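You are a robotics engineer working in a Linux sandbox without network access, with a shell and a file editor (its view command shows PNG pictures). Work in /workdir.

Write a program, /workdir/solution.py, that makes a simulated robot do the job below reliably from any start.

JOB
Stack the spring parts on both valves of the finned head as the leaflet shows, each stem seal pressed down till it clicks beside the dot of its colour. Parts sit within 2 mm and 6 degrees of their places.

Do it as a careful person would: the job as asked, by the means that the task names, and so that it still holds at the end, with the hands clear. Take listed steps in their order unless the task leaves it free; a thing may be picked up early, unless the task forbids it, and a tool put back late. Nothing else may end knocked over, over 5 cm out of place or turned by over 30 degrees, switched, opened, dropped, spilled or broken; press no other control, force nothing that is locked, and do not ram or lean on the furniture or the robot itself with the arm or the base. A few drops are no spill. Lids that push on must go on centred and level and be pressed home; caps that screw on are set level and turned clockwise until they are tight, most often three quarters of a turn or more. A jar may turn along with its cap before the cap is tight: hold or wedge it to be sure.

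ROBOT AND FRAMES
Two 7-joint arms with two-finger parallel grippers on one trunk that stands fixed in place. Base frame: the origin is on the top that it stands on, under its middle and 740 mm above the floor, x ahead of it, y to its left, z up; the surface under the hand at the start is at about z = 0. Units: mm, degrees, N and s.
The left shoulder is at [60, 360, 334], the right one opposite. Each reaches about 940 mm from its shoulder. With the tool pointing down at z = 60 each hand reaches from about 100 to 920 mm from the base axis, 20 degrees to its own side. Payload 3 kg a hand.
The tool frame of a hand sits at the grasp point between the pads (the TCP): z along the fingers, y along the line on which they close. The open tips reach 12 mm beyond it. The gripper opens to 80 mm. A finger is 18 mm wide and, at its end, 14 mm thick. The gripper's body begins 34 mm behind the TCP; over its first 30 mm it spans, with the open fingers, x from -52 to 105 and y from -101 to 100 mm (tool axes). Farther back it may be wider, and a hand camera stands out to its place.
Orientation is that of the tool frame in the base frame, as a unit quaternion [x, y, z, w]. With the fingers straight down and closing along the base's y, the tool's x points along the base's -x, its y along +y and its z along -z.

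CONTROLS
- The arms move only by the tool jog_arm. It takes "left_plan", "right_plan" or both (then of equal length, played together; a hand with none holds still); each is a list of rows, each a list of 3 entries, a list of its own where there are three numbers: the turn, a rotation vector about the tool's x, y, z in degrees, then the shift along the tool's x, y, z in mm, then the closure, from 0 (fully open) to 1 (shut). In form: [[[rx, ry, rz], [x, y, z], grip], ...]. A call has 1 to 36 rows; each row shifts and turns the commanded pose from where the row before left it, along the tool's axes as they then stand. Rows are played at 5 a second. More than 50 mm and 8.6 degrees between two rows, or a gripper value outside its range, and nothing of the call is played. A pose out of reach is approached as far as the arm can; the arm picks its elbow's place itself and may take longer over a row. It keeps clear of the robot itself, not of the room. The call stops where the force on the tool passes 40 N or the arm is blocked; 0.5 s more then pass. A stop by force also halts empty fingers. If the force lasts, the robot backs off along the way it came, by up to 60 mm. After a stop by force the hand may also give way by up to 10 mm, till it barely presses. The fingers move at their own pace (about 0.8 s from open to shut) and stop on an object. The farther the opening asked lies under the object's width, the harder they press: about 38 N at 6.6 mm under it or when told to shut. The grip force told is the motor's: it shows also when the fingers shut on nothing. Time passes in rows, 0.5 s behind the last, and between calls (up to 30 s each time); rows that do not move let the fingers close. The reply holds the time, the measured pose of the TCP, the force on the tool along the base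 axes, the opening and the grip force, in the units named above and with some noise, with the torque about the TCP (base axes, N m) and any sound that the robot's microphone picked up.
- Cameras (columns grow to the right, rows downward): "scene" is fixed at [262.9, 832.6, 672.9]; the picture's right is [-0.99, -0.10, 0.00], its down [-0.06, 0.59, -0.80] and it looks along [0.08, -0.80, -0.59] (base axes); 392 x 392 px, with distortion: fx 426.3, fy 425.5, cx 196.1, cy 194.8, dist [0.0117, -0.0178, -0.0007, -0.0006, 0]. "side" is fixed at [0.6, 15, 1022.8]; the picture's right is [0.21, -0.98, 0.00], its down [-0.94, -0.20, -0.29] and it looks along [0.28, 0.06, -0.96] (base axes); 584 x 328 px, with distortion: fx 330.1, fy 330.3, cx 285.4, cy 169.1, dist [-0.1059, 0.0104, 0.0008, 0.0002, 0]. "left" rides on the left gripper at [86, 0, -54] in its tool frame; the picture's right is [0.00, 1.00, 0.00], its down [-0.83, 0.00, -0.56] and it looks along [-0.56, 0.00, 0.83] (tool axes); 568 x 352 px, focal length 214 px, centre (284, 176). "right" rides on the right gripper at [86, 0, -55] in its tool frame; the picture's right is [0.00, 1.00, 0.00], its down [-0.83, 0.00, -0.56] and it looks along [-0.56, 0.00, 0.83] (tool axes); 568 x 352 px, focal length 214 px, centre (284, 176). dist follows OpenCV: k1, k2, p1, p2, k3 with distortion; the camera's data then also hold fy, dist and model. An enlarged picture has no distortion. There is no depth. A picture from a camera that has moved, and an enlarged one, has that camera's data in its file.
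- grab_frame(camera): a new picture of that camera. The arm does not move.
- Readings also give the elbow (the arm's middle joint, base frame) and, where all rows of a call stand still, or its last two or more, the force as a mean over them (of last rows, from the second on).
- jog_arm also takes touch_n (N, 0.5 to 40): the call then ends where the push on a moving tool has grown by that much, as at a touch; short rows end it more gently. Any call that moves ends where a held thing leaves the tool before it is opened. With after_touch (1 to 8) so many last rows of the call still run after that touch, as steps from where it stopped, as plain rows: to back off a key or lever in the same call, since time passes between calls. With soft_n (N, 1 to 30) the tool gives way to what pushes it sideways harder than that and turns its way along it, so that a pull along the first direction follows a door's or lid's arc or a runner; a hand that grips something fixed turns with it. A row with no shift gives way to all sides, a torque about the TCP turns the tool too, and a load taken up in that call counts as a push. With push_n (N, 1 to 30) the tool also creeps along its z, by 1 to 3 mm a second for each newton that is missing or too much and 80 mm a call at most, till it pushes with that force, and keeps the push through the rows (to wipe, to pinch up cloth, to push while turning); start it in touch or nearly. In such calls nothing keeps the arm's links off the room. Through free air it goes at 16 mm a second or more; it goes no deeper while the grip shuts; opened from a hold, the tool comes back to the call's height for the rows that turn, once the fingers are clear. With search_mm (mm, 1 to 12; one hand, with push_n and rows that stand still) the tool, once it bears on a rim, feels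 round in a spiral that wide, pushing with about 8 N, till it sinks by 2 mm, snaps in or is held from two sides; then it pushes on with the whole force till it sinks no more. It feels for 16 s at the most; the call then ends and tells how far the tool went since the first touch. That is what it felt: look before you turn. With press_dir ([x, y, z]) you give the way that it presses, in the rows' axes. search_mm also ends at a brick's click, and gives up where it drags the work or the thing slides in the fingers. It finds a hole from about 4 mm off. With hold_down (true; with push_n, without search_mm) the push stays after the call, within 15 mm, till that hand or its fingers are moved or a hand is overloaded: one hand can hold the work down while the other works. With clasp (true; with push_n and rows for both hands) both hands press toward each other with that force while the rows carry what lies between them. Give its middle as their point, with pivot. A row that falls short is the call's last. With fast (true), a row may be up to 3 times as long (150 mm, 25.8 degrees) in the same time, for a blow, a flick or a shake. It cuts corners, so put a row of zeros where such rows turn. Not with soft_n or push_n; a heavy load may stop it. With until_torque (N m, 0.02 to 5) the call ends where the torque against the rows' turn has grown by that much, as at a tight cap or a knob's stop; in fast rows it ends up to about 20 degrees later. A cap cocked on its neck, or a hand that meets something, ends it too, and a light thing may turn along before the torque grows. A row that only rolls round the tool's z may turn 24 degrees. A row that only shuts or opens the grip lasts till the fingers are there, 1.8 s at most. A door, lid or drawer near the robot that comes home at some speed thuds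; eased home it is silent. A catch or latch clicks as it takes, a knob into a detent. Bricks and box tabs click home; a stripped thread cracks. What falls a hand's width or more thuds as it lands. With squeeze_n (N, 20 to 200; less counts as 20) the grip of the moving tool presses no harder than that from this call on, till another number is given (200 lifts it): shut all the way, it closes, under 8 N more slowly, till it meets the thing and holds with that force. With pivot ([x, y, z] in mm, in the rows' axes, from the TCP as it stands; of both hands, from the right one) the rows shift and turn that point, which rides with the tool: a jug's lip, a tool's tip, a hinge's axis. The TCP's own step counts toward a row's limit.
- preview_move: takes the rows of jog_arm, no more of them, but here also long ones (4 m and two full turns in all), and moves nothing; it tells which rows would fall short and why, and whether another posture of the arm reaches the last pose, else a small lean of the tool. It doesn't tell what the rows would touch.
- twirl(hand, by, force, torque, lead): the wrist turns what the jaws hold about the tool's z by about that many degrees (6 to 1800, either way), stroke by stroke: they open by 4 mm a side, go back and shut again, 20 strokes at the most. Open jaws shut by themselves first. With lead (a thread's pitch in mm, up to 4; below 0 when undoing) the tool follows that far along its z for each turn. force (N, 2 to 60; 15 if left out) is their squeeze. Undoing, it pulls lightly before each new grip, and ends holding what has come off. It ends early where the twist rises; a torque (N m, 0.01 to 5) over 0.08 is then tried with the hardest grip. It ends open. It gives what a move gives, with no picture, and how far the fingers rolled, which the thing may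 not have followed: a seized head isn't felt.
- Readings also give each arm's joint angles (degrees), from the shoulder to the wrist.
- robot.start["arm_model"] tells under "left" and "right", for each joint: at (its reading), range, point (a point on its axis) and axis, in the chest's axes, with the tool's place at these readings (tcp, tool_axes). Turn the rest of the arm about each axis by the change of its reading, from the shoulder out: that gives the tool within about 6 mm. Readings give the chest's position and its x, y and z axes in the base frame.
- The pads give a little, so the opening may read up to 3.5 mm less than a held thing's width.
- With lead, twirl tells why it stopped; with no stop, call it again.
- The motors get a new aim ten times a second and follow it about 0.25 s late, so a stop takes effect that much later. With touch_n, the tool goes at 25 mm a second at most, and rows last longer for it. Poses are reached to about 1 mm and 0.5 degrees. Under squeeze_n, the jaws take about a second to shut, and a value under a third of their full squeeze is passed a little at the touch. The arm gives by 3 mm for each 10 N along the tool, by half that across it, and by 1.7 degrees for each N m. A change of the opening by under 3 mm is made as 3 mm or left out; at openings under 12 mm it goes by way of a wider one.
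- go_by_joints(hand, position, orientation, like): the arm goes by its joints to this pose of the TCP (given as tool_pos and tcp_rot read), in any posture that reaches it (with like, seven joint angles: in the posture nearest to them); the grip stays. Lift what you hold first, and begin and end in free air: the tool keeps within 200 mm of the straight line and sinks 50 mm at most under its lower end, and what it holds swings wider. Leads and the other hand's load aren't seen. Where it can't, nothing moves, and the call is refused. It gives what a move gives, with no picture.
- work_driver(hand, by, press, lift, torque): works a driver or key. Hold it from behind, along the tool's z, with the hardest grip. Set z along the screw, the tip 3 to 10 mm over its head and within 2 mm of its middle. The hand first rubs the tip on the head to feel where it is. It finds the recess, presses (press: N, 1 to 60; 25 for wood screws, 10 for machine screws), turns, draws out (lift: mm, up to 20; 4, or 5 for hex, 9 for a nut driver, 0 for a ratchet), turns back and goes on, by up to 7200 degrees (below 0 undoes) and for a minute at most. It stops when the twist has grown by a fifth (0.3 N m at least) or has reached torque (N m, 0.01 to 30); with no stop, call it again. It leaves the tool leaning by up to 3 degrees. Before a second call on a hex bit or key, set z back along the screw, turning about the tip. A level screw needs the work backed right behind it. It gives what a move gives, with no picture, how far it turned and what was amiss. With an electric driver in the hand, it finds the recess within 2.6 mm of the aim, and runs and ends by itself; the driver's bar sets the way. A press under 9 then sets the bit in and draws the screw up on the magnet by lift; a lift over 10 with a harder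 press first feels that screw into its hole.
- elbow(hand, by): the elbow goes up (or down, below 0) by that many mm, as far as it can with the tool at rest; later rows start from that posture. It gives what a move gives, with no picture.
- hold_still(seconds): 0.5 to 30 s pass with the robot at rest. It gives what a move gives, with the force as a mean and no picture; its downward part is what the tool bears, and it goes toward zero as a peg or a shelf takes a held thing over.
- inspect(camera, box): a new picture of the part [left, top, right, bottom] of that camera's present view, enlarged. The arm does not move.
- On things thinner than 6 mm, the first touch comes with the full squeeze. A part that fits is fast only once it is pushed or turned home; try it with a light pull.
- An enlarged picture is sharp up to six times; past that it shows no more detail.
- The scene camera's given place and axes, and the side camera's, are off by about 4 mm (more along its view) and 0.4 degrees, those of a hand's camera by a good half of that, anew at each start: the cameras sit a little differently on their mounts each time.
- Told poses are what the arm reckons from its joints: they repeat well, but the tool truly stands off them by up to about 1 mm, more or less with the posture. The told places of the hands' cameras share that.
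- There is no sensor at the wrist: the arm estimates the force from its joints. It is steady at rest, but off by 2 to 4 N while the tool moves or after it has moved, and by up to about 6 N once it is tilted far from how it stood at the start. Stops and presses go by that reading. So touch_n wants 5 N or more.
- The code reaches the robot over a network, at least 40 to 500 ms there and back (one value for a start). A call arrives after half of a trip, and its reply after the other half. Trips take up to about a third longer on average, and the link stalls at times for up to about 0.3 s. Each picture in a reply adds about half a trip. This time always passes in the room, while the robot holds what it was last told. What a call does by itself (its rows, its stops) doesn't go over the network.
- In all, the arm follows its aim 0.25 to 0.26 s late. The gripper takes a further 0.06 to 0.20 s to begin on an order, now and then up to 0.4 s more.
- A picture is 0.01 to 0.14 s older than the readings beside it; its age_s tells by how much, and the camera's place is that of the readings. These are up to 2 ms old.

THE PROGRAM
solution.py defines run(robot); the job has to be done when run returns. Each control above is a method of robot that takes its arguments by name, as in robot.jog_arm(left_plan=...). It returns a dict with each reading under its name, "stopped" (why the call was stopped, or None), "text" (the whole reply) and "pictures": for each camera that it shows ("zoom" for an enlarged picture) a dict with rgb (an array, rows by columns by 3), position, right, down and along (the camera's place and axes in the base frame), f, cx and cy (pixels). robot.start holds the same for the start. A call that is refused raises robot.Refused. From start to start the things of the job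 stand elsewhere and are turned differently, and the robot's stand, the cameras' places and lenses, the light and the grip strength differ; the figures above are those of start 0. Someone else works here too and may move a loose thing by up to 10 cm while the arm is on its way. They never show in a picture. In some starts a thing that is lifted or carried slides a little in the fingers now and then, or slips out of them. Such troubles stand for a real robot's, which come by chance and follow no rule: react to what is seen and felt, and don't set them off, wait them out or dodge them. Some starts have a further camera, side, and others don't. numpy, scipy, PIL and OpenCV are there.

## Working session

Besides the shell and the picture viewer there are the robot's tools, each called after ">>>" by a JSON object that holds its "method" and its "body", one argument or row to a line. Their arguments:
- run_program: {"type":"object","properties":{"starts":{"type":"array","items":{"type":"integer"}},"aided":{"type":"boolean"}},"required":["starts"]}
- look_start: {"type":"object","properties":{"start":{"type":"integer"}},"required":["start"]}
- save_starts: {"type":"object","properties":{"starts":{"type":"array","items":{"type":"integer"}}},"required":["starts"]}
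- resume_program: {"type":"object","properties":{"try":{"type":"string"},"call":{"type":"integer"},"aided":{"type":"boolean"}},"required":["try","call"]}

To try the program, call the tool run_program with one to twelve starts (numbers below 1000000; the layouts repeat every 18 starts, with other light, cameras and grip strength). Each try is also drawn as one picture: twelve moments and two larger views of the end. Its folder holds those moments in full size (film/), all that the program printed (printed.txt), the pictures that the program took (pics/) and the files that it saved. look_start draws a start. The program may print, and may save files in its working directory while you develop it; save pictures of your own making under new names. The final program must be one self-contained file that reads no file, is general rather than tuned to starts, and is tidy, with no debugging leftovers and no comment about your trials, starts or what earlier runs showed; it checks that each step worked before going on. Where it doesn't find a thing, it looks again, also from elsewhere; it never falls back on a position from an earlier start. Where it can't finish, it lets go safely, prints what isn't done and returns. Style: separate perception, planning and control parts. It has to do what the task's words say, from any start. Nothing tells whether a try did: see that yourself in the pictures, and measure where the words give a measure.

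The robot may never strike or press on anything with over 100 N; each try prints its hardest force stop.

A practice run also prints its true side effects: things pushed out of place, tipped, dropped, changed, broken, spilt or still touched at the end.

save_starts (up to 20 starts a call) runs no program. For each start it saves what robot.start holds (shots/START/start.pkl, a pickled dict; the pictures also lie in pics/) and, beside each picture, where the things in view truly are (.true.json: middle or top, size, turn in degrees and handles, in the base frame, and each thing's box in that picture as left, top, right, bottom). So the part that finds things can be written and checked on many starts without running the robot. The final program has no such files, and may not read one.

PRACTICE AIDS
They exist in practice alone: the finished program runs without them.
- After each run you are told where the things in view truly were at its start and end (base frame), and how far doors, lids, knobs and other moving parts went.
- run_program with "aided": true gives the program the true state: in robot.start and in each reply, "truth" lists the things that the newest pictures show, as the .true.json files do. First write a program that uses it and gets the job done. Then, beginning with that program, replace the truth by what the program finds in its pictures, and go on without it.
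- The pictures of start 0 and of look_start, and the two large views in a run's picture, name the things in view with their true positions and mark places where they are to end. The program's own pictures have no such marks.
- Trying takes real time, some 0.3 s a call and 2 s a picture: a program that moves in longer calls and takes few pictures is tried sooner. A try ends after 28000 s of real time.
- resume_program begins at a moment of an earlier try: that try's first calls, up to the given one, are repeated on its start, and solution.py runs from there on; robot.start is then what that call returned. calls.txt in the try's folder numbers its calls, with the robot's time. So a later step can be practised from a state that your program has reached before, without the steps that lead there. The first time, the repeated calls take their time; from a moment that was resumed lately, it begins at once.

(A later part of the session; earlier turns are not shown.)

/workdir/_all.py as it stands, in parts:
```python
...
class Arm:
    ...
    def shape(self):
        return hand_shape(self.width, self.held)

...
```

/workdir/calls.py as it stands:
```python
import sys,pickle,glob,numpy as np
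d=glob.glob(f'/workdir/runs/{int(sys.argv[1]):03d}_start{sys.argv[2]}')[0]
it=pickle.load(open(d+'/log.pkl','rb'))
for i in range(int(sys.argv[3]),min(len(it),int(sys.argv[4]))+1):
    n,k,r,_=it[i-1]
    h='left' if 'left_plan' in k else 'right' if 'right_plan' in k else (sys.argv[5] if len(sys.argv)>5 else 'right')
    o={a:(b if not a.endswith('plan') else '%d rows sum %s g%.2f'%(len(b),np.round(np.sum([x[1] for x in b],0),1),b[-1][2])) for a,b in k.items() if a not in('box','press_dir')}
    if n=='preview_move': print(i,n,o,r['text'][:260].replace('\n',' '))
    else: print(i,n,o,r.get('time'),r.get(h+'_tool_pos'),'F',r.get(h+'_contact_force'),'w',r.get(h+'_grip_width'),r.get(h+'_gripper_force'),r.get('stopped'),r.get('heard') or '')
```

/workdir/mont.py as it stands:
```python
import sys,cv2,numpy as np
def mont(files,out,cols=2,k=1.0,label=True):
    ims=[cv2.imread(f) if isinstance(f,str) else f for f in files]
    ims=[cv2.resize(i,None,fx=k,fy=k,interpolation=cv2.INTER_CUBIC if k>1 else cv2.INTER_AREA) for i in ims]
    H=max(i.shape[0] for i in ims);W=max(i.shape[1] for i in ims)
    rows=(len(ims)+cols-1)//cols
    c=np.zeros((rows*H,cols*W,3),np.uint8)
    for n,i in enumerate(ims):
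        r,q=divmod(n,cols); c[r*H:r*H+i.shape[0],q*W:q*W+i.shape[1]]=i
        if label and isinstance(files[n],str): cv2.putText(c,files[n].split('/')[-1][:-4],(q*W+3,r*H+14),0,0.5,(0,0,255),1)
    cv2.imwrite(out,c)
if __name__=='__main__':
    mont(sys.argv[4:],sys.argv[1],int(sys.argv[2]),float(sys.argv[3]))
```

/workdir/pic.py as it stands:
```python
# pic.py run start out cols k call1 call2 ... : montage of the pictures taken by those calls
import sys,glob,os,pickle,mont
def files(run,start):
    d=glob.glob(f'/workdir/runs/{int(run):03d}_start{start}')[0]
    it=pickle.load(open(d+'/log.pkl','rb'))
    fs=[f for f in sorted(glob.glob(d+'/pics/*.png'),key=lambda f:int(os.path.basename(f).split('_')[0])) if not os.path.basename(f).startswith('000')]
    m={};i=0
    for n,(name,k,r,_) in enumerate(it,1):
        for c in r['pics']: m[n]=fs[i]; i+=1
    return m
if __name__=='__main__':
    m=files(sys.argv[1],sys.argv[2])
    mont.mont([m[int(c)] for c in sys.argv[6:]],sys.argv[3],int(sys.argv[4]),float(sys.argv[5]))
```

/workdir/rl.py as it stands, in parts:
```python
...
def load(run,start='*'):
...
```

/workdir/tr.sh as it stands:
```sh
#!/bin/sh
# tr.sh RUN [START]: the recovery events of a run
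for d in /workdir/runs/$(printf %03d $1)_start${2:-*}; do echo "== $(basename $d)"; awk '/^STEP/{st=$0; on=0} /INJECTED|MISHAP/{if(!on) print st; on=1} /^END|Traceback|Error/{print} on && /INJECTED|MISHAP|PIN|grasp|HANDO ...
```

>>> {"method": "run_program", "body": {
  "starts": [0,1,3,4]
}}

```text
start 0: the program ran to its end; ended at 925 s after 735 calls; force stops 0; side effects: none; picture: runs/023_start0/film.png
truly, at the start (base frame, mm): finned head middle [193.0, 26.0, 54.0], turned 162.0 degrees; spring seat middle [222.0, 205.0, 16.0], turned -90.0 degrees; inner spring middle [229.0, -141.0, 23.0], turned -98.0 degrees; outer spring middle [220.0, -210.0, 25.0], turned -98.0 degrees; spring retainer middle [222.0, 315.0, 16.0], turned -90.0 degrees; spring seat middle [278.0, 205.0, 16.0], turned -90.0 degrees; inner spring middle [285.0, -149.0, 23.0], turned -98.0 degrees; outer spring middle [275.0, -218.0, 25.0], turned -98.0 degrees; spring retainer middle [278.0, 315.0, 16.0], turned -90.0 degrees; green stem seal middle [222.0, 260.0, 11.0], turned -90.0 degrees; red stem seal middle [278.0, 260.0, 11.0], turned -90.0 degrees; spring leaflet middle [516.0, 94.0, 133.0], turned -73.0 degrees; seal tray middle [250.0, 260.0, 9.0], turned -90.0 degrees
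truly, at the end (base frame, mm): finned head middle [193.0, 24.0, 54.0], turned 161.0 degrees; spring seat middle [221.0, 14.0, 61.0], turned -167.0 degrees; inner spring middle [166.0, 33.0, 81.0], turned -67.0 degrees; outer spring middle [220.0, -210.0, 25.0], turned -98.0 degrees; spring retainer middle [222.0, 315.0, 16.0], turned -90.0 degrees; spring seat middle [166.0, 33.0, 61.0], turned -106.0 degrees; inner spring middle [420.0, -241.0, 18.0], turned 13.0 degrees; outer spring middle [275.0, -218.0, 25.0], turned -98.0 degrees; spring retainer middle [278.0, 315.0, 16.0], turned -90.0 degrees; green stem seal middle [221.0, 14.0, 71.0], turned -77.0 degrees; red stem seal middle [166.0, 33.0, 71.0], turned -33.0 degrees; spring leaflet middle [516.0, 94.0, 133.0], turned -73.0 degrees; spring tray middle [252.0, -179.0, 8.0], turned -98.0 degrees; seal tray middle [250.0, 260.0, 9.0], turned -90.0 degrees
Looking again: the spring seat slipped out of the fingers
Looking again: the spring seat slipped out of the fingers
Looking again: the spring seat isn't where it was
Looking again: the spring seat isn't where it was
Looking again: the spring seat isn't where it was
Looking again: the red stem seal slipped out of the fingers
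Looking again: the inner spring slipped out of the fingers
Looking again: the left hand was stopped on its way
Looking again: the left hand was stopped on its way
Looking again: the left hand was stopped on its way
Looking again: the left hand was stopped on its way
Looking again: the left hand was stopped on its way
Looking again: the left hand was stopped on its way
Looking again: the left hand was stopped on its way
Giving up: the inner spring can't be brought home. Not done: inner spring by the red dot, inner spring by the green dot, outer spring by the red dot, outer spring by the green dot, spring retainer by the red dot, spring retainer by the green dot

start 1: the program ran to its end; ended at 1481 s after 986 calls; force stops 0; side effects: none; picture: runs/023_start1/film.png
truly, at the start (base frame, mm): finned head middle [283.0, -3.0, 54.0], turned 54.0 degrees; spring seat middle [272.0, 155.0, 16.0], turned -90.0 degrees; inner spring middle [259.0, -226.0, 23.0], turned -93.0 degrees; outer spring middle [255.0, -295.0, 25.0], turned -93.0 degrees; spring retainer middle [272.0, 265.0, 16.0], turned -90.0 degrees; spring seat middle [328.0, 155.0, 16.0], turned -90.0 degrees; inner spring middle [315.0, -229.0, 23.0], turned -93.0 degrees; outer spring middle [311.0, -298.0, 25.0], turned -93.0 degrees; spring retainer middle [328.0, 265.0, 16.0], turned -90.0 degrees; green stem seal middle [272.0, 210.0, 11.0], turned -90.0 degrees; red stem seal middle [328.0, 210.0, 11.0], turned -90.0 degrees; spring leaflet middle [556.0, -34.0, 133.0], turned -75.0 degrees
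truly, at the end (base frame, mm): finned head middle [283.0, -3.0, 54.0], turned 55.0 degrees; spring seat middle [300.0, 21.0, 61.0], turned 0.0 degrees; inner spring middle [295.0, -18.0, 76.0], turned -94.0 degrees; outer spring middle [255.0, -295.0, 25.0], turned -93.0 degrees; spring retainer middle [271.0, 263.0, 16.0], turned -90.0 degrees; spring seat middle [266.0, -26.0, 61.0], turned -15.0 degrees; inner spring middle [324.0, -127.0, 11.0], turned -32.0 degrees; outer spring middle [311.0, -298.0, 25.0], turned -93.0 degrees; spring retainer middle [327.0, 263.0, 16.0], turned -90.0 degrees; green stem seal middle [266.0, -26.0, 71.0], turned -75.0 degrees; red stem seal middle [300.0, 21.0, 71.0], turned -91.0 degrees; spring leaflet middle [556.0, -34.0, 133.0], turned -75.0 degrees; seal tray middle [299.0, 208.0, 9.0], turned -90.0 degrees; spring tray middle [285.0, -262.0, 8.0], turned -93.0 degrees
Looking again: the spring seat slipped out of the fingers
Looking again: the inner spring slipped out of the fingers
Looking again: the inner spring slipped out of the fingers
Looking again: the inner spring can't be found
Looking again: the inner spring can't be found
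Looking again: the inner spring can't be found
Looking again: the inner spring can't be found
Looking again: no hand can get at a inner spring
Looking again: the inner spring can't be found
Giving up: the inner spring can't be brought home. Not done: inner spring by the red dot, inner spring by the green dot, outer spring by the red dot, outer spring by the green dot, spring retainer by the red dot, spring retainer by the green dot

start 3: the program ran to its end; ended at 977 s after 649 calls; force stops 0; side effects: none; picture: runs/023_start3/film.png
truly, at the start (base frame, mm): finned head middle [321.0, -95.0, 54.0], turned -22.0 degrees; spring seat middle [276.0, 55.0, 16.0], turned -87.0 degrees; inner spring middle [270.0, -305.0, 23.0], turned -76.0 degrees; outer spring middle [287.0, -373.0, 25.0], turned -76.0 degrees; spring retainer middle [271.0, 165.0, 16.0], turned -87.0 degrees; spring seat middle [332.0, 57.0, 16.0], turned -87.0 degrees; inner spring middle [325.0, -292.0, 23.0], turned -76.0 degrees; outer spring middle [342.0, -360.0, 25.0], turned -76.0 degrees; spring retainer middle [327.0, 167.0, 16.0], turned -87.0 degrees; green stem seal middle [273.0, 110.0, 11.0], turned -87.0 degrees; red stem seal middle [329.0, 112.0, 11.0], turned -87.0 degrees; spring leaflet middle [561.0, -68.0, 133.0], turned -80.0 degrees; spring tray middle [306.0, -332.0, 8.0], turned -76.0 degrees; seal tray middle [301.0, 111.0, 9.0], turned -87.0 degrees
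truly, at the end (base frame, mm): finned head middle [322.0, -95.0, 54.0], turned -22.0 degrees; spring seat middle [349.0, -106.0, 61.0], turned -43.0 degrees; inner spring middle [270.0, -305.0, 23.0], turned -76.0 degrees; outer spring middle [287.0, -373.0, 25.0], turned -76.0 degrees; spring retainer middle [271.0, 165.0, 16.0], turned -87.0 degrees; spring seat middle [295.0, -84.0, 61.0], turned 119.0 degrees; inner spring middle [325.0, -292.0, 23.0], turned -76.0 degrees; outer spring middle [342.0, -360.0, 25.0], turned -76.0 degrees; spring retainer middle [327.0, 168.0, 16.0], turned -87.0 degrees; green stem seal middle [297.0, 118.0, 11.0], turned -135.0 degrees; red stem seal middle [348.0, -106.0, 71.0], turned -102.0 degrees; seal tray middle [302.0, 112.0, 9.0], turned -87.0 degrees; spring leaflet middle [568.0, -64.0, 133.0], turned -82.0 degrees
Looking again: the spring seat slipped out of the fingers
Looking again: the spring seat isn't where it was
Looking again: the spring seat slipped out of the fingers
Looking again: the green stem seal slipped out of the fingers
Looking again: the fingers missed the green stem seal
Looking again: the fingers missed the green stem seal
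Looking again: the fingers missed the green stem seal
Looking again: the fingers missed the green stem seal
Looking again: the fingers missed the green stem seal
Looking again: the fingers missed the green stem seal
Looking again: the fingers missed the green stem seal
Giving up: the green stem seal can't be brought home. Not done: green stem seal by the green dot, inner spring by the red dot, inner spring by the green dot, outer spring by the red dot, outer spring by the green dot, spring retainer by the red dot, spring retainer by the green dot

start 4: the program ran to its end; ended at 738 s after 517 calls; force stops 1, the hardest at 40 N; side effects: none; picture: runs/023_start4/film.png
truly, at the start (base frame, mm): finned head middle [261.0, -9.0, 54.0], turned -10.0 degrees; spring seat middle [272.0, 155.0, 16.0], turned -90.0 degrees; inner spring middle [284.0, -232.0, 23.0], turned -79.0 degrees; outer spring middle [297.0, -301.0, 25.0], turned -79.0 degrees; spring retainer middle [272.0, 265.0, 16.0], turned -90.0 degrees; spring seat middle [328.0, 155.0, 16.0], turned -90.0 degrees; inner spring middle [339.0, -221.0, 23.0], turned -79.0 degrees; outer spring middle [352.0, -290.0, 25.0], turned -79.0 degrees; spring retainer middle [328.0, 265.0, 16.0], turned -90.0 degrees; green stem seal middle [272.0, 210.0, 11.0], turned -90.0 degrees; red stem seal middle [328.0, 210.0, 11.0], turned -90.0 degrees; spring leaflet middle [574.0, 79.0, 133.0], turned -87.0 degrees; seal tray middle [300.0, 210.0, 9.0], turned -90.0 degrees
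truly, at the end (base frame, mm): finned head middle [258.0, -11.0, 54.0], turned -9.0 degrees; spring seat middle [286.0, -16.0, 61.0], turned -104.0 degrees; inner spring middle [284.0, -232.0, 23.0], turned -79.0 degrees; outer spring middle [297.0, -301.0, 25.0], turned -79.0 degrees; spring retainer middle [271.0, 265.0, 16.0], turned -90.0 degrees; spring seat middle [229.0, -7.0, 61.0], turned -133.0 degrees; inner spring middle [339.0, -221.0, 23.0], turned -79.0 degrees; outer spring middle [352.0, -290.0, 25.0], turned -79.0 degrees; spring retainer middle [327.0, 265.0, 16.0], turned -90.0 degrees; green stem seal middle [253.0, 71.0, 6.0], turned 63.0 degrees; red stem seal middle [286.0, -16.0, 71.0], turned -88.0 degrees; spring leaflet middle [574.0, 79.0, 133.0], turned -87.0 degrees; seal tray middle [299.0, 210.0, 9.0], turned -90.0 degrees; spring tray middle [318.0, -261.0, 8.0], turned -79.0 degrees
truly, parts that move: blue mailer left front ear turns from 90 (shut) to 0 (open) degrees: -0 at the start, -0 to -0 on the way, -0 at the end; blue mailer left outer wall turns from 90 (shut) to 0 (open) degrees: -0 at the start, -0 to -0 on the way, -0 at the end; blue mailer front wall turns from 90 (shut) to 0 (open) degrees: 0 at the start, 0 to 0 on the way, 0 at the end
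Looking again: the head can't be found
Looking again: the head can't be found
Looking again: the head can't be found
Looking again: the head can't be found
Looking again: the green stem seal slipped out of the fingers
Looking again: the fingers missed the green stem seal
Looking again: the fingers missed the green stem seal
Looking again: the fingers missed the green stem seal
Looking again: the fingers missed the green stem seal
Looking again: the fingers missed the green stem seal
Looking again: the fingers missed the green stem seal
Looking again: the fingers missed the green stem seal
Giving up: the green stem seal can't be brought home. Not done: green stem seal by the green dot, inner spring by the red dot, inner spring by the green dot, outer spring by the red dot, outer spring by the green dot, spring retainer by the red dot, spring retainer by the green dot
```

```bash
cd /workdir && ./tr.sh 23 0 | head -70; ./tr.sh 23 3 | head -50
```

```text
== 023_start0
STEP seat red #3 t [5.6]
 INJECTED DROP #94 4 12 [208.25 162.73 129.47]
!! MISHAP #95 the seat slipped out of the fingers
 #114 PIN seat no s 0.20 t 0.02 [223.08 206.62 13.89] lean 17.4 px 4.6
 #122 PIN seat no s 0.14 t 0.01 [227.91 42.36 57.66] lean 172.9 px 4.6
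 #130 PIN seat no s 0.25 t 0.04 [222.75 260.49 13.9 ] lean 173.9 px 4.6
 #138 PIN seat OK s 0.78 t 0.23 [208.07 166.05 11.06] lean 35.2 px 4.6
 grasp #142 right [208.06 160.05 17.6 ] yaw 90 tilt 0 open 12 inhand [-6. 0. 6.54] slant 35 bite 2.5
 SETDOWN #147 inhand [-5.54 0. 6.58] slant 35 bite 2.5
 #172 PIN seat OK s 0.82 t 0.30 [ 422.55 -239.61 2.85] lean 0.4 px 4.6
 grasp #176 right [278.81 205.69 23.5 ] yaw 210 tilt 0 open 12 inhand [0. 0. 8.] slant 0 bite 2.5
STEP seat green #196 t [256.1]
 INJECTED DROP #222 2 17 [ 422.9 -239.2 129.3]
!! MISHAP #223 the seat slipped out of the fingers
 #242 PIN seat OK s 0.72 t 0.30 [ 420.96 -238.61 2.63] lean 0.8 px 4.6
 grasp #246 left [ 420.96 -238.61 11.8 ] yaw -75 tilt 0 open 12 inhand [0. 0. 9.17] slant 0 bite 2.5
!! MISHAP #247 the seat isn't where it was
 #274 PIN seat OK s 0.72 t 0.27 [ 421.12 -238.75 2.72] lean 0.4 px 4.6
 grasp #278 left [ 421.12 -238.75 11.8 ] yaw -75 tilt 0 open 12 inhand [0. 0. 9.08] slant 0 bite 2.5
!! MISHAP #279 the seat isn't where it was
 #306 PIN seat OK s 0.74 t 0.30 [ 420.77 -238.77 2.62] lean 0.8 px 4.6
 grasp #310 left [ 420.77 -238.77 11.8 ] yaw -75 tilt 0 open 12 inhand [0. 0. 9.18] slant 0 bite 2.5
!! MISHAP #311 the seat isn't where it was
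 #339 PIN seat OK s 0.74 t 0.20 [ 420.89 -238.67 2.76] lean 0.6 px 4.6
 grasp #343 left [ 420.89 -238.67 11.8 ] yaw -75 tilt 0 open 12 inhand [0. 0. 9.04] slant 0 bite 2.5
STEP red seal red #362 t [450.3]
 INJECTED DROP #388 2 14 [278.3 260.6 131.04]
!! MISHAP #389 the red seal slipped out of the fingers
 #408 PIN red seal OK s 0.71 t 0.97 [278.35 261.26 15.42] lean 19.6 px 5.6
 grasp #412 right [277.87 264.2 23.87] yaw 133 tilt 19 open 12 inhand [0. 0. 8.96] slant 0 bite 5.5
STEP inner red #465 t [590.7]
 INJECTED DROP #496 1 2 [166.09 34.32 148.34]
!! MISHAP #497 the inner slipped out of the fingers
 #517 PIN inner no s 0.24 t -0.51 [ 227.42 -139.96 4.46] lean 23.3 px 3.8
 #525 PIN inner no s 0.44 t -0.20 [ 276.21 -217.24 23.2 ] lean 3.0 px 4.2
 #533 PIN inner no s 0.44 t -0.16 [ 220.05 -209.15 20.99] lean 2.3 px 4.2
 #555 PIN inner no s 0.44 t -0.18 [ 275.39 -216.43 24.07] lean 6.4 px 3.9
 #563 PIN inner no s 0.30 t -0.19 [ 220.25 -211.62 22.15] lean 25.2 px 4.4
 #571 PIN inner no s 0.45 t -0.19 [ 219.96 -209.72 22.14] lean 5.0 px 3.9
 grasp #602 left [ 285.58 -148.28 32.5 ] yaw -105 tilt 0 open 12 inhand [ 0. 0. 10.] slant 0 bite 19.2
!! MISHAP #613 the left hand was stopped on its way
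!! MISHAP #631 the left hand was stopped on its way
!! MISHAP #649 the left hand was stopped on its way
!! MISHAP #667 the left hand was stopped on its way
!! MISHAP #685 the left hand was stopped on its way
!! MISHAP #703 the left hand was stopped on its way
!! MISHAP #721 the left hand was stopped on its way
!! MISHAP #721 the inner can't be brought home
 SETDOWN #725 inhand [1.77 0.02 9.71] slant 0 bite 19.0
END real 728 s cpu 122 s #735
== 023_start3
STEP seat red #3 t [3.8]
 INJECTED DROP #94 1 12 [332.2 58.6 112.39]
!! MISHAP #95 the seat slipped out of the fingers
 #114 PIN seat OK s 0.69 t 0.30 [334.06 52.29 15.78] lean 37.0 px 4.8
 grasp #118 right [333.27 52.76 21.41] yaw 116 tilt 9 open 12 inhand [0. 0. 5.7] slant 45 bite 2.5
 SETDOWN #123 inhand [ 0.02 -0. 5.8 ] slant 44 bite 2.5
 #148 PIN seat OK s 0.76 t 0.30 [398.73 260.35 3.18] lean 0.1 px 4.5
 grasp #152 right [275.58 55.94 23.5 ] yaw 75 tilt 0 open 12 inhand [0. 0. 8.] slant 0 bite 2.5
STEP seat green #171 t [234.3]
!! MISHAP #176 the seat isn't where it was
 #203 PIN seat no s 0.04 t 0.09 [392.67 240.7 -10.65] lean 114.2 px 4.6
 #211 PIN seat no s 0.28 t 0.03 [ 293.76 -101.45 102.26] lean 90.1 px 5.8
 #219 PIN seat no s 0.24 t 0.01 [273.54 111.39 13.98] lean 174.4 px 4.6
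 #227 PIN seat OK s 0.85 t 0.30 [463.13 192.75 3.19] lean 0.1 px 4.3
 grasp #231 right [465.88 191.17 13.89] yaw -30 tilt 16 open 12 inhand [6. 0. 9.41] slant 16 bite 2.2
 INJECTED DROP #238 11 17 [349.27 3.51 139.55]
!! MISHAP #239 the seat slipped out of the fingers
 #258 PIN seat no s 0.02 t 0.03 [465.2 216.64 4.3 ] lean 101.6 px 4.4
 #266 PIN seat no s 0.28 t -0.02 [292.88 -94.64 94.16] lean 87.9 px 5.4
 #274 PIN seat no s 0.23 t 0.02 [273.78 111.11 13.9 ] lean 175.6 px 4.6
 #319 PIN seat OK s 0.71 t 0.28 [352. 18.08 9.6 ] lean 143.4 px 4.4
 grasp #323 right [352.37 14.97 20.28] yaw 91 tilt 16 open 12 inhand [-5.94 0. 9.41] slant 127 bite 2.5
 SETDOWN #328 inhand [-5.87 -0. 9.32] slant 127 bite 2.5
 #353 PIN seat OK s 0.67 t 0.30 [323.19 279.85 2.81] lean 179.7 px 4.6
 grasp #357 right [323.19 279.85 11.8 ] yaw 75 tilt 0 open 12 inhand [0. 0. 8.99] slant 180 bite 2.5
 HANDOVER #362 inhand [ 0.85 -0. 9.81] slant 180 bite 2.5
 handed #375 inhand [0.11 0. 7.77] slant 0 bite 2.5
STEP green seal green #429 t [624.3]
 INJECTED DROP #440 1 11 [274.2 111.2 112.63]
!! MISHAP #441 the green seal slipped out of the fingers
 #460 PIN green seal no s 0.18 t 0.31 [293.74 114.94 1.59] lean 67.5 px 5.3
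 #468 PIN green seal OK s 0.61 t 1.44 [301.81 115.69 11.54] lean 178.3 px 5.6
 grasp #472 right [301.81 115.69 24.74] yaw 30 tilt 0 open 12 inhand [ 0. -0. 13.2] slant 180 bite 5.0
!! MISHAP #477 the fingers missed the green seal
 #496 PIN green seal OK s 0.62 t 1.46 [295.85 118.87 11.84] lean 178.7 px 5.5
 grasp #500 right [295.85 118.87 25.04] yaw 0 tilt 0 open 12 inhand [-0. -0. 13.2] slant 180 bite 5.0
!! MISHAP #505 the fingers missed the green seal
 #524 PIN green seal OK s 0.61 t 1.53 [295.51 118.14 11.12] lean 178.8 px 5.6
 grasp #528 right [295.51 118.14 24.32] yaw 150 tilt 0 open 12 inhand [ 0. 0. 13.2] slant 180 bite 5.0
!! MISHAP #533 the fingers missed the green seal
 #552 PIN green seal OK s 0.63 t 1.39 [295.62 117.96 11.43] lean 178.7 px 5.6
 grasp #556 right [295.62 117.96 24.63] yaw 45 tilt 0 open 12 inhand [ 0. -0. 13.2] slant 180 bite 5.0
!! MISHAP #561 the fingers missed the green seal
 #580 PIN green seal OK s 0.63 t 1.53 [295.28 118.37 11.25] lean 178.5 px 5.5
 grasp #584 right [295.28 118.37 24.45] yaw 0 tilt 0 open 12 inhand [-0. 0. 13.2] slant 180 bite 5.0
!! MISHAP #589 the fingers missed the green seal
 #608 PIN green seal OK s 0.62 t 1.43 [296.61 118.12 11.95] lean 179.0 px 5.6
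 grasp #612 right [296.61 118.12 25.15] yaw 150 tilt 0 open 12 inhand [-0. -0. 13.2] slant 180 bite 5.0
!! MISHAP #617 the fingers missed the green seal
```

```bash
cd /workdir && grep -E "#247|#279|#344" runs/023_start0/trace.txt; python calls.py 23 3 473 477;python calls.py 23 3 529 533; head -40 runs/023_start4/trace.txt | cut -c1-170; grep -n "40 N\|passed\|force on" runs/023_start4/trace.txt | cut -c1-200 | head;  python pic.py 23 3 v/b.png 3 0.7 468 473 529; python pic.py 23 0 v/c.png 3 0.7 242 247 344; python - <<'EOF'
import cv2,numpy as np
cv2.imwrite('/workdir/v/a.png',np.vstack([cv2.imread('/workdir/v/b.png'),cv2.imread('/workdir/v/c.png')]))
EOF
```

```text
   #247 fit spring seat no s 0.61 t -0.11 [ 421.26 -238.43    2.76] lean 0.3 px 7.4
!! MISHAP #247 the spring seat isn't where it was
   #279 fit spring seat no s 0.59 t -0.12 [ 420.84 -238.45    2.81] lean 0.3 px 7.4
!! MISHAP #279 the spring seat isn't where it was
   #344 fit spring seat OK s 0.62 t -0.05 [ 420.96 -238.33    2.87] lean 0.2 px 7.4
473 inspect {'camera': 'right'} None None F None w None None None 
474 jog_arm {'right_plan': '2 rows sum [ 1.3  0.5 45.8] g0.66', 'touch_n': 8} 697.1 [301.4, 115.9, 24.7] F [0.3, 0.4, 1.0] w 27.0 0.1 None 
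475 jog_arm {'right_plan': '2 rows sum [0. 0. 0.] g1.00'} 698.8 [301.3, 115.8, 24.6] F [0.3, 0.4, 0.9] w 9.3 37.1 None 
476 hold_still {'seconds': 0.6} 700.2 [301.4, 115.8, 24.7] F [0.2, 0.5, 0.9] w 9.3 37.3 None 
477 jog_arm {'right_plan': '2 rows sum [0. 0. 0.] g0.66'} 701.6 [301.3, 115.7, 24.6] F [0.2, 0.4, 0.8] w 27.4 0.1 None 
529 inspect {'camera': 'right'} None None F None w None None None 
530 jog_arm {'right_plan': '2 rows sum [-0.2  0.4 44.8] g0.66', 'touch_n': 8} 784.2 [295.7, 117.5, 24.3] F [0.9, 0.2, -0.1] w 27.0 0.1 None 
531 jog_arm {'right_plan': '2 rows sum [0. 0. 0.] g1.00'} 785.6 [295.5, 117.3, 24.8] F [0.3, -0.7, 1.4] w 8.9 36.9 None 
532 hold_still {'seconds': 0.6} 786.9 [295.6, 117.4, 24.8] F [0.6, -0.2, 1.4] w 8.9 37.2 None 
533 jog_arm {'right_plan': '2 rows sum [0. 0. 0.] g0.66'} 788.3 [295.6, 117.4, 24.7] F [0.7, 0.2, -0.1] w 27.0 0.0 None 
STEP spring seat red #3 t [4.7]
 survey left #6
!! MISHAP #26 the head can't be found
 survey left #29
!! MISHAP #49 the head can't be found
 survey left #52
!! MISHAP #72 the head can't be found
 survey left #75
!! MISHAP #95 the head can't be found
 survey left #98
   #111 head OK s 0.90 [260.52  -9.65  57.14] -10.47 px 2.4
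   #115 head OK s 0.87 [260.3   -9.68  58.09] -10.43 px 2.6
   #119 head OK s 0.86 [261.05  -8.9   58.05] -10.51 px 2.6
   #123 head OK s 0.89 [261.17  -8.58  58.05] -10.43 px 2.7
   #127 head OK s 0.89 [260.41  -8.5   57.79] -10.41 px 2.7
   #131 head OK s 0.88 [260.25  -9.46  57.78] -10.41 px 2.7
   calibration [ 0.38  0.66 -0.13] [ 0.04  0.   -0.01] 0.10
 survey right #138
   #143 head OK s 0.85 [261.23  -8.98  56.49] -10.65 px 2.7
   #147 head OK s 0.88 [261.84  -8.61  56.9 ] -10.63 px 2.6
   #151 head OK s 0.84 [260.25  -9.08  57.06] -10.78 px 2.6
   #155 head OK s 0.88 [259.84  -8.94  56.66] -10.72 px 2.7
   #159 head OK s 0.87 [260.84  -7.38  56.39] -10.72 px 2.7
   #163 head OK s 0.88 [262.74  -8.65  56.58] -10.65 px 2.7
   calibration [-0.1  -1.02 -1.87] [-0.18 -0.02 -0.04] 0.10
 survey right #166
   #171 head OK s 0.84 [261.01  -9.38  57.98] -10.66 px 2.7
   #172 fit outer spring OK s 0.77 t 0.45 [ 351.47 -290.83   25.02] lean 0.2 px 3.0
   #173 fit outer spring OK s 0.76 t 0.46 [ 296.42 -301.38   25.05] lean 0.2 px 3.1
   #174 fit inner spring no s 0.41 t -0.19 [ 296.6  -303.02   22.5 ] lean 0.2 px 3.1
   #175 fit inner spring OK s 0.65 t 0.30 [ 338.12 -221.66   22.5 ] lean 0.5 px 3.0
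   #176 fit inner spring OK s 0.69 t 0.31 [ 283.08 -232.32   22.5 ] lean 0.5 px 3.1
   #177 fit spring seat OK s 0.82 t 0.30 [272.22 154.62  15.51] lean 0.1 px 3.1
   #178 fit spring seat OK s 0.89 t 0.30 [328.11 154.42  15.5 ] lean 0.0 px 3.0
   #179 fit spring retainer OK s 0.61 t -0.23 [ 301.6 -320.3   15.5] lean 0.1 px 3.0
   #180 fit spring retainer no s 0.39 t -0.48 [ 358.   -301.71   15.5 ] lean 0.2 px 2.9
   #181 fit spring retainer OK s 0.70 t 0.05 [272.52 264.33  15.51] lean 0.1 px 3.1
   #182 fit green stem seal OK s 0.73 t 0.95 [272.39 209.41  11.01] lean 0.2 px 3.1
   #183 fit red stem seal OK s 0.75 t 0.53 [328.21 209.25  11.01] lean 0.1 px 3.0
   #184 tray s 0.77 [300.17 209.53   0.  ] 89.8 d [-0.15  0.16  0.  ]
65:    #249 right {'touch_n': 14} [290.4, -14.0, 112.3] F [0.8, 0.1, 1.5] w 14.0  the force on the tool changed by as much as was asked; the c
66:    #250 right {'touch_n': 14} [290.5, -13.9, 112.4] F [0.2, -0.9, 1.6] w 14.0  the force on the tool changed by as much as was asked; the c
89:    #311 right {} [248.4, 96.0, 16.2] F [0.5, -0.6, 2.6] w 9.0  the force on the tool passed its limit at 40 N (the readings
```

View /workdir/v/a.png

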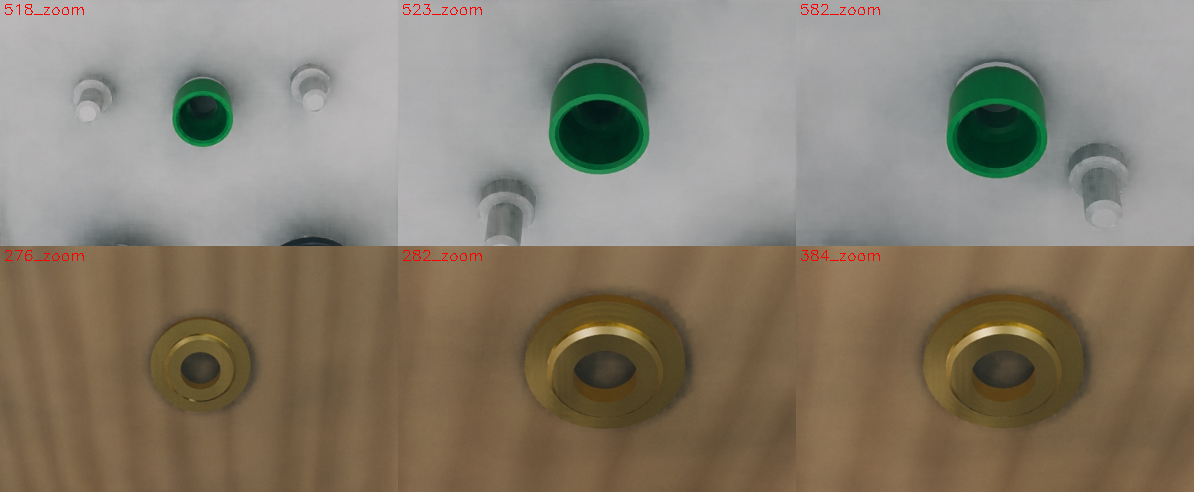

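```bash
cd /workdir && python calls.py 23 4 7 26 left | grep -E "grab|inspect"; sed -n 76,100p runs/023_start4/trace.txt | cut -c1-200;  python pic.py 23 4 v/a.png 3 0.8 10 14 18 110 170 179
```

```text
10 grab_frame {'camera': 'left'} None None F None w None None None 
14 grab_frame {'camera': 'left'} None None F None w None None None 
18 grab_frame {'camera': 'left'} None None F None w None None None 
22 grab_frame {'camera': 'left'} None None F None w None None None 
26 grab_frame {'camera': 'left'} None None F None w None None None 
!! MISHAP #269 the green stem seal slipped out of the fingers
 survey right #273
   #278 head OK s 0.83 [258.44  -8.54  58.01] -10.64 px 2.7
   #279 tray s 0.72 [299.56 209.2    0.  ] 89.7 d [-0.61 -0.33  0.  ]
   #280 tray s 0.73 [ 317.32 -262.11    0.  ] -79.1 d [ 0.08 -0.57  0.  ]
 examine green stem seal [272.39 209.41  11.  ] #280
   #288 PIN green stem seal no s 0.21 t 0.08 [268.42 210.73   6.  ] lean 26.6 px 5.3
 examine green stem seal [225.11 -27.89  64.  ] #288
   #296 PIN green stem seal no s 0.22 t 0.08 [228.76 -11.65  52.48] lean 120.9 px 5.0
 examine green stem seal [248.  94.  11.] #296
   #304 PIN green stem seal OK s 0.67 t 1.10 [248.4   94.43   6.04] lean 0.4 px 5.4
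 grasp #308 right [248.98  96.6   13.89] yaw 75 tilt 16 open 12 inhand [0.   0.   8.16] slant 16 bite 6.2
   #309 fit green stem seal OK s 0.71 t 0.74 [248.08  93.96   6.14] lean 0.3 px 9.0
    #311 right {} [248.4, 96.0, 16.2] F [0.5, -0.6, 2.6] w 9.0  the force on the tool passed its limit at 40 N (the readings
!! MISHAP #313 the fingers missed the green stem seal
 survey right #317
   #322 head OK s 0.84 [258.25  -8.59  57.98] -10.72 px 2.7
   #323 tray s 0.70 [299.3 209.4   0. ] 89.7 d [-0.27  0.2   0.  ]
   #324 tray s 0.73 [ 317.05 -262.01    0.  ] -79.1 d [-0.2  -0.47  0.  ]
 examine green stem seal [248.4   94.43   6.04] #324
   #332 PIN green stem seal OK s 0.65 t 1.21 [248.09  96.99   5.8 ] lean 0.3 px 5.4
 grasp #336 right [247.8   98.05  13.64] yaw 105 tilt 8 open 12 inhand [0.   0.   7.92] slant 8 bite 6.5
   #337 fit green stem seal OK s 0.69 t 1.04 [247.94  96.85   5.92] lean 0.4 px 9.1
!! MISHAP #341 the fingers missed the green stem seal
 survey right #345
```

View /workdir/v/a.png

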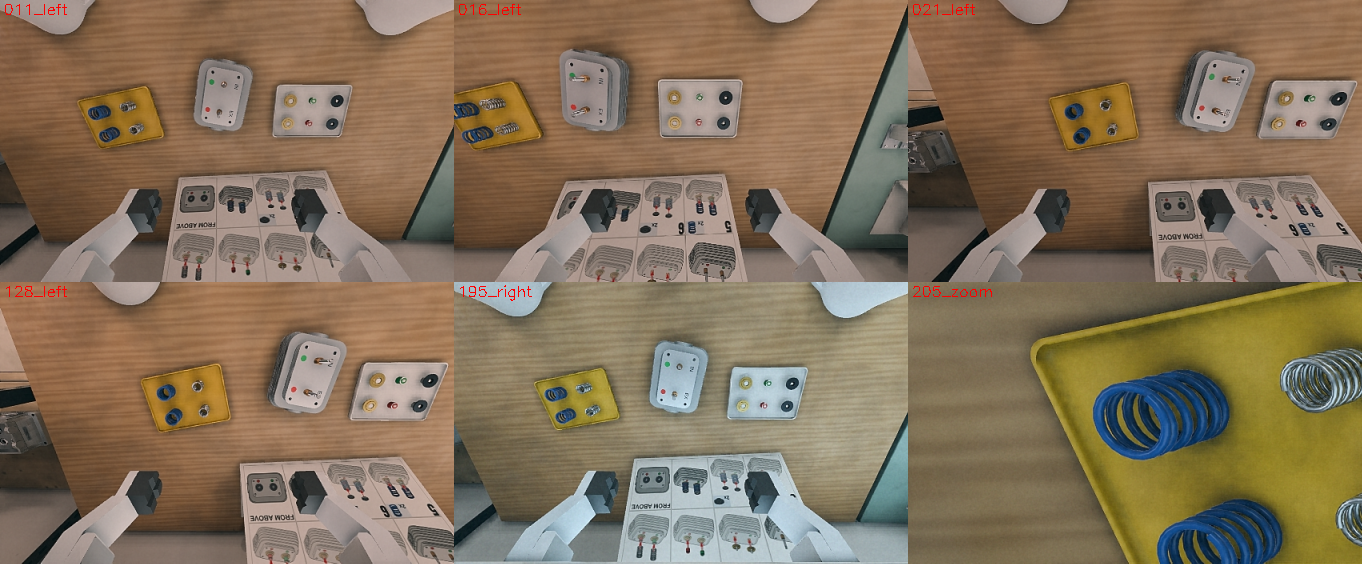

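```bash
cd /workdir && python calls.py 23 4 310 313 | cut -c1-420; python calls.py 23 4 338 341| cut -c1-220;  grep -h -A8 "STEP.*seal" runs/022_start[25]/trace.txt runs/023_start[01]/trace.txt | grep -E "carry|grasp"; grep -E "grasp" runs/023_start4/trace.txt | cut -c1-150; python - <<'EOF'
import pickle,glob
it=pickle.load(open('/workdir/runs/023_start4/log.pkl','rb'))
print([ (i+1,x[2]['right_grip_width']) for i,x in enumerate(it) if x[0]=='jog_arm' and 'right_plan' in x[1] and x[1]['right_plan'][-1][2]==1 and i>230])
EOF
```

```text
310 jog_arm {'right_plan': '2 rows sum [-7.3 -0.8 43.9] g0.66', 'touch_n': 8} 352.0 [248.8, 95.4, 14.3] F [1.9, -2.7, 4.4] w 26.8 0.2 None 
311 jog_arm {'right_plan': '2 rows sum [0. 0. 0.] g1.00'} 353.0 [248.4, 96.0, 16.2] F [0.5, -0.6, 2.6] w 9.0 39.2 stopped in row 2 (right hand): the force on the tool passed its limit at 40 N (the readings are from after the stop); the commanded pose is now the measured one 
312 hold_still {'seconds': 0.6} 354.2 [248.4, 95.9, 16.3] F [0.5, -0.9, 1.3] w 9.0 38.2 None 
313 jog_arm {'right_plan': '2 rows sum [0. 0. 0.] g0.66'} 355.6 [248.4, 95.9, 16.2] F [0.4, -0.9, 1.0] w 27.2 0.1 None 
338 jog_arm {'right_plan': '2 rows sum [-4.2 -0.7 44.9] g0.66', 'touch_n': 8} 395.2 [248.0, 98.2, 13.7] F [1.6, 0.0, 2.3] w 27.2 0.1 None 
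339 jog_arm {'right_plan': '2 rows sum [0. 0. 0.] g1.00'} 396.6 [248.0, 97.9, 13.5] F [1.0, -0.4, 2.0] w 9.0 39.0 None 
340 hold_still {'seconds': 0.6} 397.8 [248.0, 97.9, 13.6] F [1.0, -0.4, 2.0] w 9.0 39.3 None 
341 jog_arm {'right_plan': '2 rows sum [0. 0. 0.] g0.66'} 399.0 [248.0, 97.9, 13.7] F [1.3, -0.8, 2.8] w 27.0 1.1 None 
 grasp #133 right [328.46 208.82  19.  ] yaw -30 tilt 0 open 12 inhand [0. 0. 8.] slant 0 bite 6.5
 carry yaw -15 w 14.2 inhand [-0.38 -0.    8.23]
 grasp #157 right [272.6  208.99  19.  ] yaw -30 tilt 0 open 12 inhand [0. 0. 8.] slant 0 bite 6.5
 carry yaw -15 w 14.2 inhand [ 0.5  -0.    8.22]
 grasp #161 right [328.44 209.75  19.  ] yaw 195 tilt 0 open 12 inhand [0. 0. 8.] slant 0 bite 6.2
 carry yaw 195 w 13.9 inhand [0.16 0.   8.18]
 grasp #185 right [272.34 209.67  19.  ] yaw 195 tilt 0 open 12 inhand [0. 0. 8.] slant 0 bite 6.2
 carry yaw 195 w 13.9 inhand [-0.07  0.    7.73]
 grasp #381 right [278.72 260.86  19.  ] yaw 210 tilt 0 open 12 inhand [0. 0. 8.] slant 0 bite 6.2
 grasp #444 right [222.85 260.78  19.  ] yaw 195 tilt 0 open 12 inhand [0. 0. 8.] slant 0 bite 6.2
 carry yaw 210 w 14.0 inhand [0.23 0.   8.4 ]
 grasp #165 right [328.26 209.43  19.  ] yaw 150 tilt 0 open 12 inhand [0. 0. 8.] slant 0 bite 6.5
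 carry yaw 150 w 14.3 inhand [ 0.38 -0.    7.58]
 grasp #190 right [272.3  209.55  19.  ] yaw 135 tilt 0 open 12 inhand [0. 0. 8.] slant 0 bite 6.2
 carry yaw 150 w 14.3 inhand [ 0.32 -0.    8.29]
 grasp #189 right [272.22 154.62  23.5 ] yaw 45 tilt 0 open 12 inhand [0. 0. 8.] slant 0 bite 2.5
 grasp #212 right [328.11 154.42  23.5 ] yaw 75 tilt 0 open 12 inhand [0. 0. 8.] slant 0 bite 2.5
 grasp #235 right [328.21 209.25  19.  ] yaw 75 tilt 0 open 12 inhand [0. 0. 8.] slant 0 bite 6.2
 grasp #261 right [272.39 209.41  19.  ] yaw 75 tilt 0 open 12 inhand [0. 0. 8.] slant 0 bite 6.5
 grasp #308 right [248.98  96.6   13.89] yaw 75 tilt 16 open 12 inhand [0.   0.   8.16] slant 16 bite 6.2
 grasp #336 right [247.8   98.05  13.64] yaw 105 tilt 8 open 12 inhand [0.   0.   7.92] slant 8 bite 6.5
 grasp #364 right [253.75  98.39  14.09] yaw 75 tilt 8 open 12 inhand [0.   0.   7.92] slant 8 bite 6.5
 grasp #408 right [247.8   77.98  14.86] yaw 105 tilt 32 open 12 inhand [ 0.    0.   10.41] slant 148 bite 7.0
 grasp #436 right [249.67  77.28  14.86] yaw 75 tilt 32 open 12 inhand [ 0.    0.   10.48] slant 148 bite 7.0
 grasp #480 right [247.25  77.37  14.86] yaw 105 tilt 32 open 12 inhand [ 0.    0.   10.93] slant 148 bite 6.5
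 grasp #508 right [252.39  77.04  14.86] yaw 75 tilt 32 open 12 inhand [ 0.   0.  10.7] slant 148 bite 6.8
[(238, 13.4), (240, 14.0), (242, 14.0), (246, 14.0), (248, 14.0), (249, 14.0), (250, 14.0), (251, 14.0), (252, 14.0), (264, 13.6), (266, 13.8), (311, 9.0), (339, 9.0), (367, 9.0), (411, 9.2), (439, 9.2), (483, 10.0), (511, 10.0)]
```

```bash
cd /workdir && cat > x.sh <<'EOF'
#!/bin/sh
# x.sh FILE: solution.py = library + an experiment's run()
cd /workdir; cat src/[a-y]_*.py "$1" > solution.py
EOF
chmod +x x.sh; cat > t_x.py <<'EOF'

def run(robot):
    s=robot.start
    def jog(dz,o,n=2,**k):
        r=robot.jog_arm(right_plan=[[[0,0,0],[0,0,dz/n],1-o/80]]*n,**k); print(dz,o,k,'w',r['right_grip_width'],'g',r['right_gripper_force'],r['right_tool_pos'],r['right_contact_force'],r['stopped']); return r
    def pic(): robot.inspect(camera='right',box=[284-60,250-37,284+60,250+37])
    jog(-1,27)
    for o in (16,13,10,7,0):
        jog(0,o)
    pic()
    jog(0,27); jog(0,13); pic(); jog(-40,13); jog(0,0); pic(); jog(0,0,10); jog(-10,0)
    jog(49,0,touch_n=8); jog(0,27); jog(0,0,squeeze_n=20); jog(0,0); pic(); jog(-40,0); jog(0,0,squeeze_n=200); jog(-5,0); pic()
EOF
./x.sh t_x.py; grep -n "" runs/023_start4/calls.txt | sed -n 336,341p | cut -c1-150
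```

```text
336:336 392.6 s hold_still
337:337 392.7 s inspect
338:338 395.2 s jog_arm
339:339 396.6 s jog_arm
340:340 397.8 s hold_still
341:341 399.0 s jog_arm
```

>>> {"method": "resume_program", "body": {
  "try": "023_start4",
  "call": 338
}}

```text
start 4: the program ran to its end; ended at 422 s after 24 calls; force stops 1, the hardest at 40 N; side effects: inlet stem seal is still touched; picture: runs/024_start4/film.png
truly, at the start (base frame, mm): finned head middle [261.0, -9.0, 54.0], turned -10.0 degrees; spring seat middle [272.0, 155.0, 16.0], turned -90.0 degrees; inner spring middle [284.0, -232.0, 23.0], turned -79.0 degrees; outer spring middle [297.0, -301.0, 25.0], turned -79.0 degrees; spring retainer middle [272.0, 265.0, 16.0], turned -90.0 degrees; spring seat middle [328.0, 155.0, 16.0], turned -90.0 degrees; inner spring middle [339.0, -221.0, 23.0], turned -79.0 degrees; outer spring middle [352.0, -290.0, 25.0], turned -79.0 degrees; spring retainer middle [328.0, 265.0, 16.0], turned -90.0 degrees; green stem seal middle [272.0, 210.0, 11.0], turned -90.0 degrees; red stem seal middle [328.0, 210.0, 11.0], turned -90.0 degrees; spring leaflet middle [574.0, 79.0, 133.0], turned -87.0 degrees; seal tray middle [300.0, 210.0, 9.0], turned -90.0 degrees
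truly, at the end (base frame, mm): finned head middle [259.0, -9.0, 54.0], turned -10.0 degrees; spring retainer middle [271.0, 265.0, 16.0], turned -90.0 degrees; spring seat middle [230.0, -3.0, 61.0], turned -135.0 degrees; spring retainer middle [327.0, 265.0, 16.0], turned -90.0 degrees; green stem seal middle [246.0, 103.0, 50.0], turned -93.0 degrees; seal tray middle [299.0, 210.0, 9.0], turned -90.0 degrees; spring leaflet middle [574.0, 79.0, 133.0], turned -87.0 degrees; spring tray middle [318.0, -261.0, 8.0], turned -79.0 degrees; blue mailer left front ear middle [250.0, 93.0, -328.0], turned to -0.0 degrees (shut 90.0, open 0.0); blue mailer left outer wall middle [330.0, 103.0, -328.0], turned to -0.0 degrees (shut 90.0, open 0.0); blue mailer front wall middle [249.0, -10.0, -328.0], turned to 0.0 degrees (shut 90.0, open 0.0); blue mailer middle [330.0, -10.0, -328.0], turned -90.0 degrees; blue mailer back wall middle [412.0, -10.0, -328.0], turned to -0.0 degrees (shut 90.0, open 0.0); seat ring pack middle [305.0, 330.0, -322.0], turned -90.0 degrees
truly, parts that move: blue mailer left front ear turns from 90 (shut) to 0 (open) degrees: -0 at the start, -0 to -0 on the way, -0 at the end; blue mailer left outer wall turns from 90 (shut) to 0 (open) degrees: -0 at the start, -0 to -0 on the way, -0 at the end; blue mailer front wall turns from 90 (shut) to 0 (open) degrees: 0 at the start, 0 to 0 on the way, 0 at the end; blue mailer back wall turns from 90 (shut) to 0 (open) degrees: -0 at the start, -0 to -0 on the way, -0 at the end
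-1 27 {} w 27.2 g 0.1 [247.8, 98.2, 15.1] [1.2, 0.1, 1.6] None
0 16 {} w 16.0 g 0.0 [247.6, 98.3, 14.8] [1.1, 0.1, 1.9] None
0 13 {} w 13.8 g 2.7 [247.6, 98.2, 14.7] [0.9, 0.1, 1.8] None
0 10 {} w 11.6 g 7.5 [247.6, 98.2, 15.0] [1.1, -0.1, 1.9] None
0 7 {} w 10.2 g 17.6 [247.6, 98.3, 15.4] [1.1, 0.8, 2.0] None
0 0 {} w 9.0 g 38.9 [247.6, 98.4, 15.4] [0.9, 0.0, 3.7] None
0 27 {} w 27.0 g 0.0 [247.6, 98.4, 15.4] [0.6, 0.8, 0.7] None
0 13 {} w 13.6 g 2.3 [247.6, 98.4, 15.4] [0.8, 0.7, 0.7] None
-40 13 {} w 13.6 g 1.9 [247.0, 103.1, 54.9] [0.9, -1.9, -0.3] None
0 0 {} w 9.0 g 37.9 [246.9, 103.2, 54.5] [1.0, -1.8, -0.4] None
0 0 {} w 9.0 g 38.2 [246.9, 103.2, 54.5] [0.7, -1.6, -0.4] None
-10 0 {} w 9.0 g 37.5 [246.7, 104.4, 64.5] [0.0, -1.6, -0.7] None
49 0 {'touch_n': 8} w 9.0 g 37.4 [247.4, 98.2, 16.2] [1.5, -2.1, -0.1] None
0 27 {} w 27.2 g 0.0 [247.4, 98.1, 16.1] [1.5, -2.3, 0.3] None
0 0 {'squeeze_n': 20} w 10.0 g 17.6 [247.4, 98.1, 16.0] [1.5, -2.0, 0.3] None
0 0 {} w 10.0 g 17.5 [247.4, 98.2, 16.0] [1.5, -2.0, 0.1] None
-40 0 {} w 10.2 g 17.5 [247.1, 103.4, 55.6] [1.1, 0.7, 2.0] None
0 0 {'squeeze_n': 200} w 9.0 g 34.7 [246.2, 103.3, 55.4] [1.1, 0.9, 1.7] None
-5 0 {} w 9.0 g 34.4 [246.1, 104.4, 60.2] [1.6, -0.9, 1.1] None
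```

```bash
cd /workdir && python mont.py v/a.png 3 0.75 $(ls runs/024_start4/pics/*zoom.png | tail -5); python pic.py 23 4 v/b.png 2 0.75 244 245; python - <<'EOF'
import cv2,numpy as np
a=cv2.imread('/workdir/v/a.png'); b=cv2.imread('/workdir/v/b.png'); b=np.pad(b,((0,0),(0,a.shape[1]-b.shape[1]),(0,0)))
cv2.imwrite('/workdir/v/a.png',np.vstack([a,b]))
EOF
```

```text
(no output)
```

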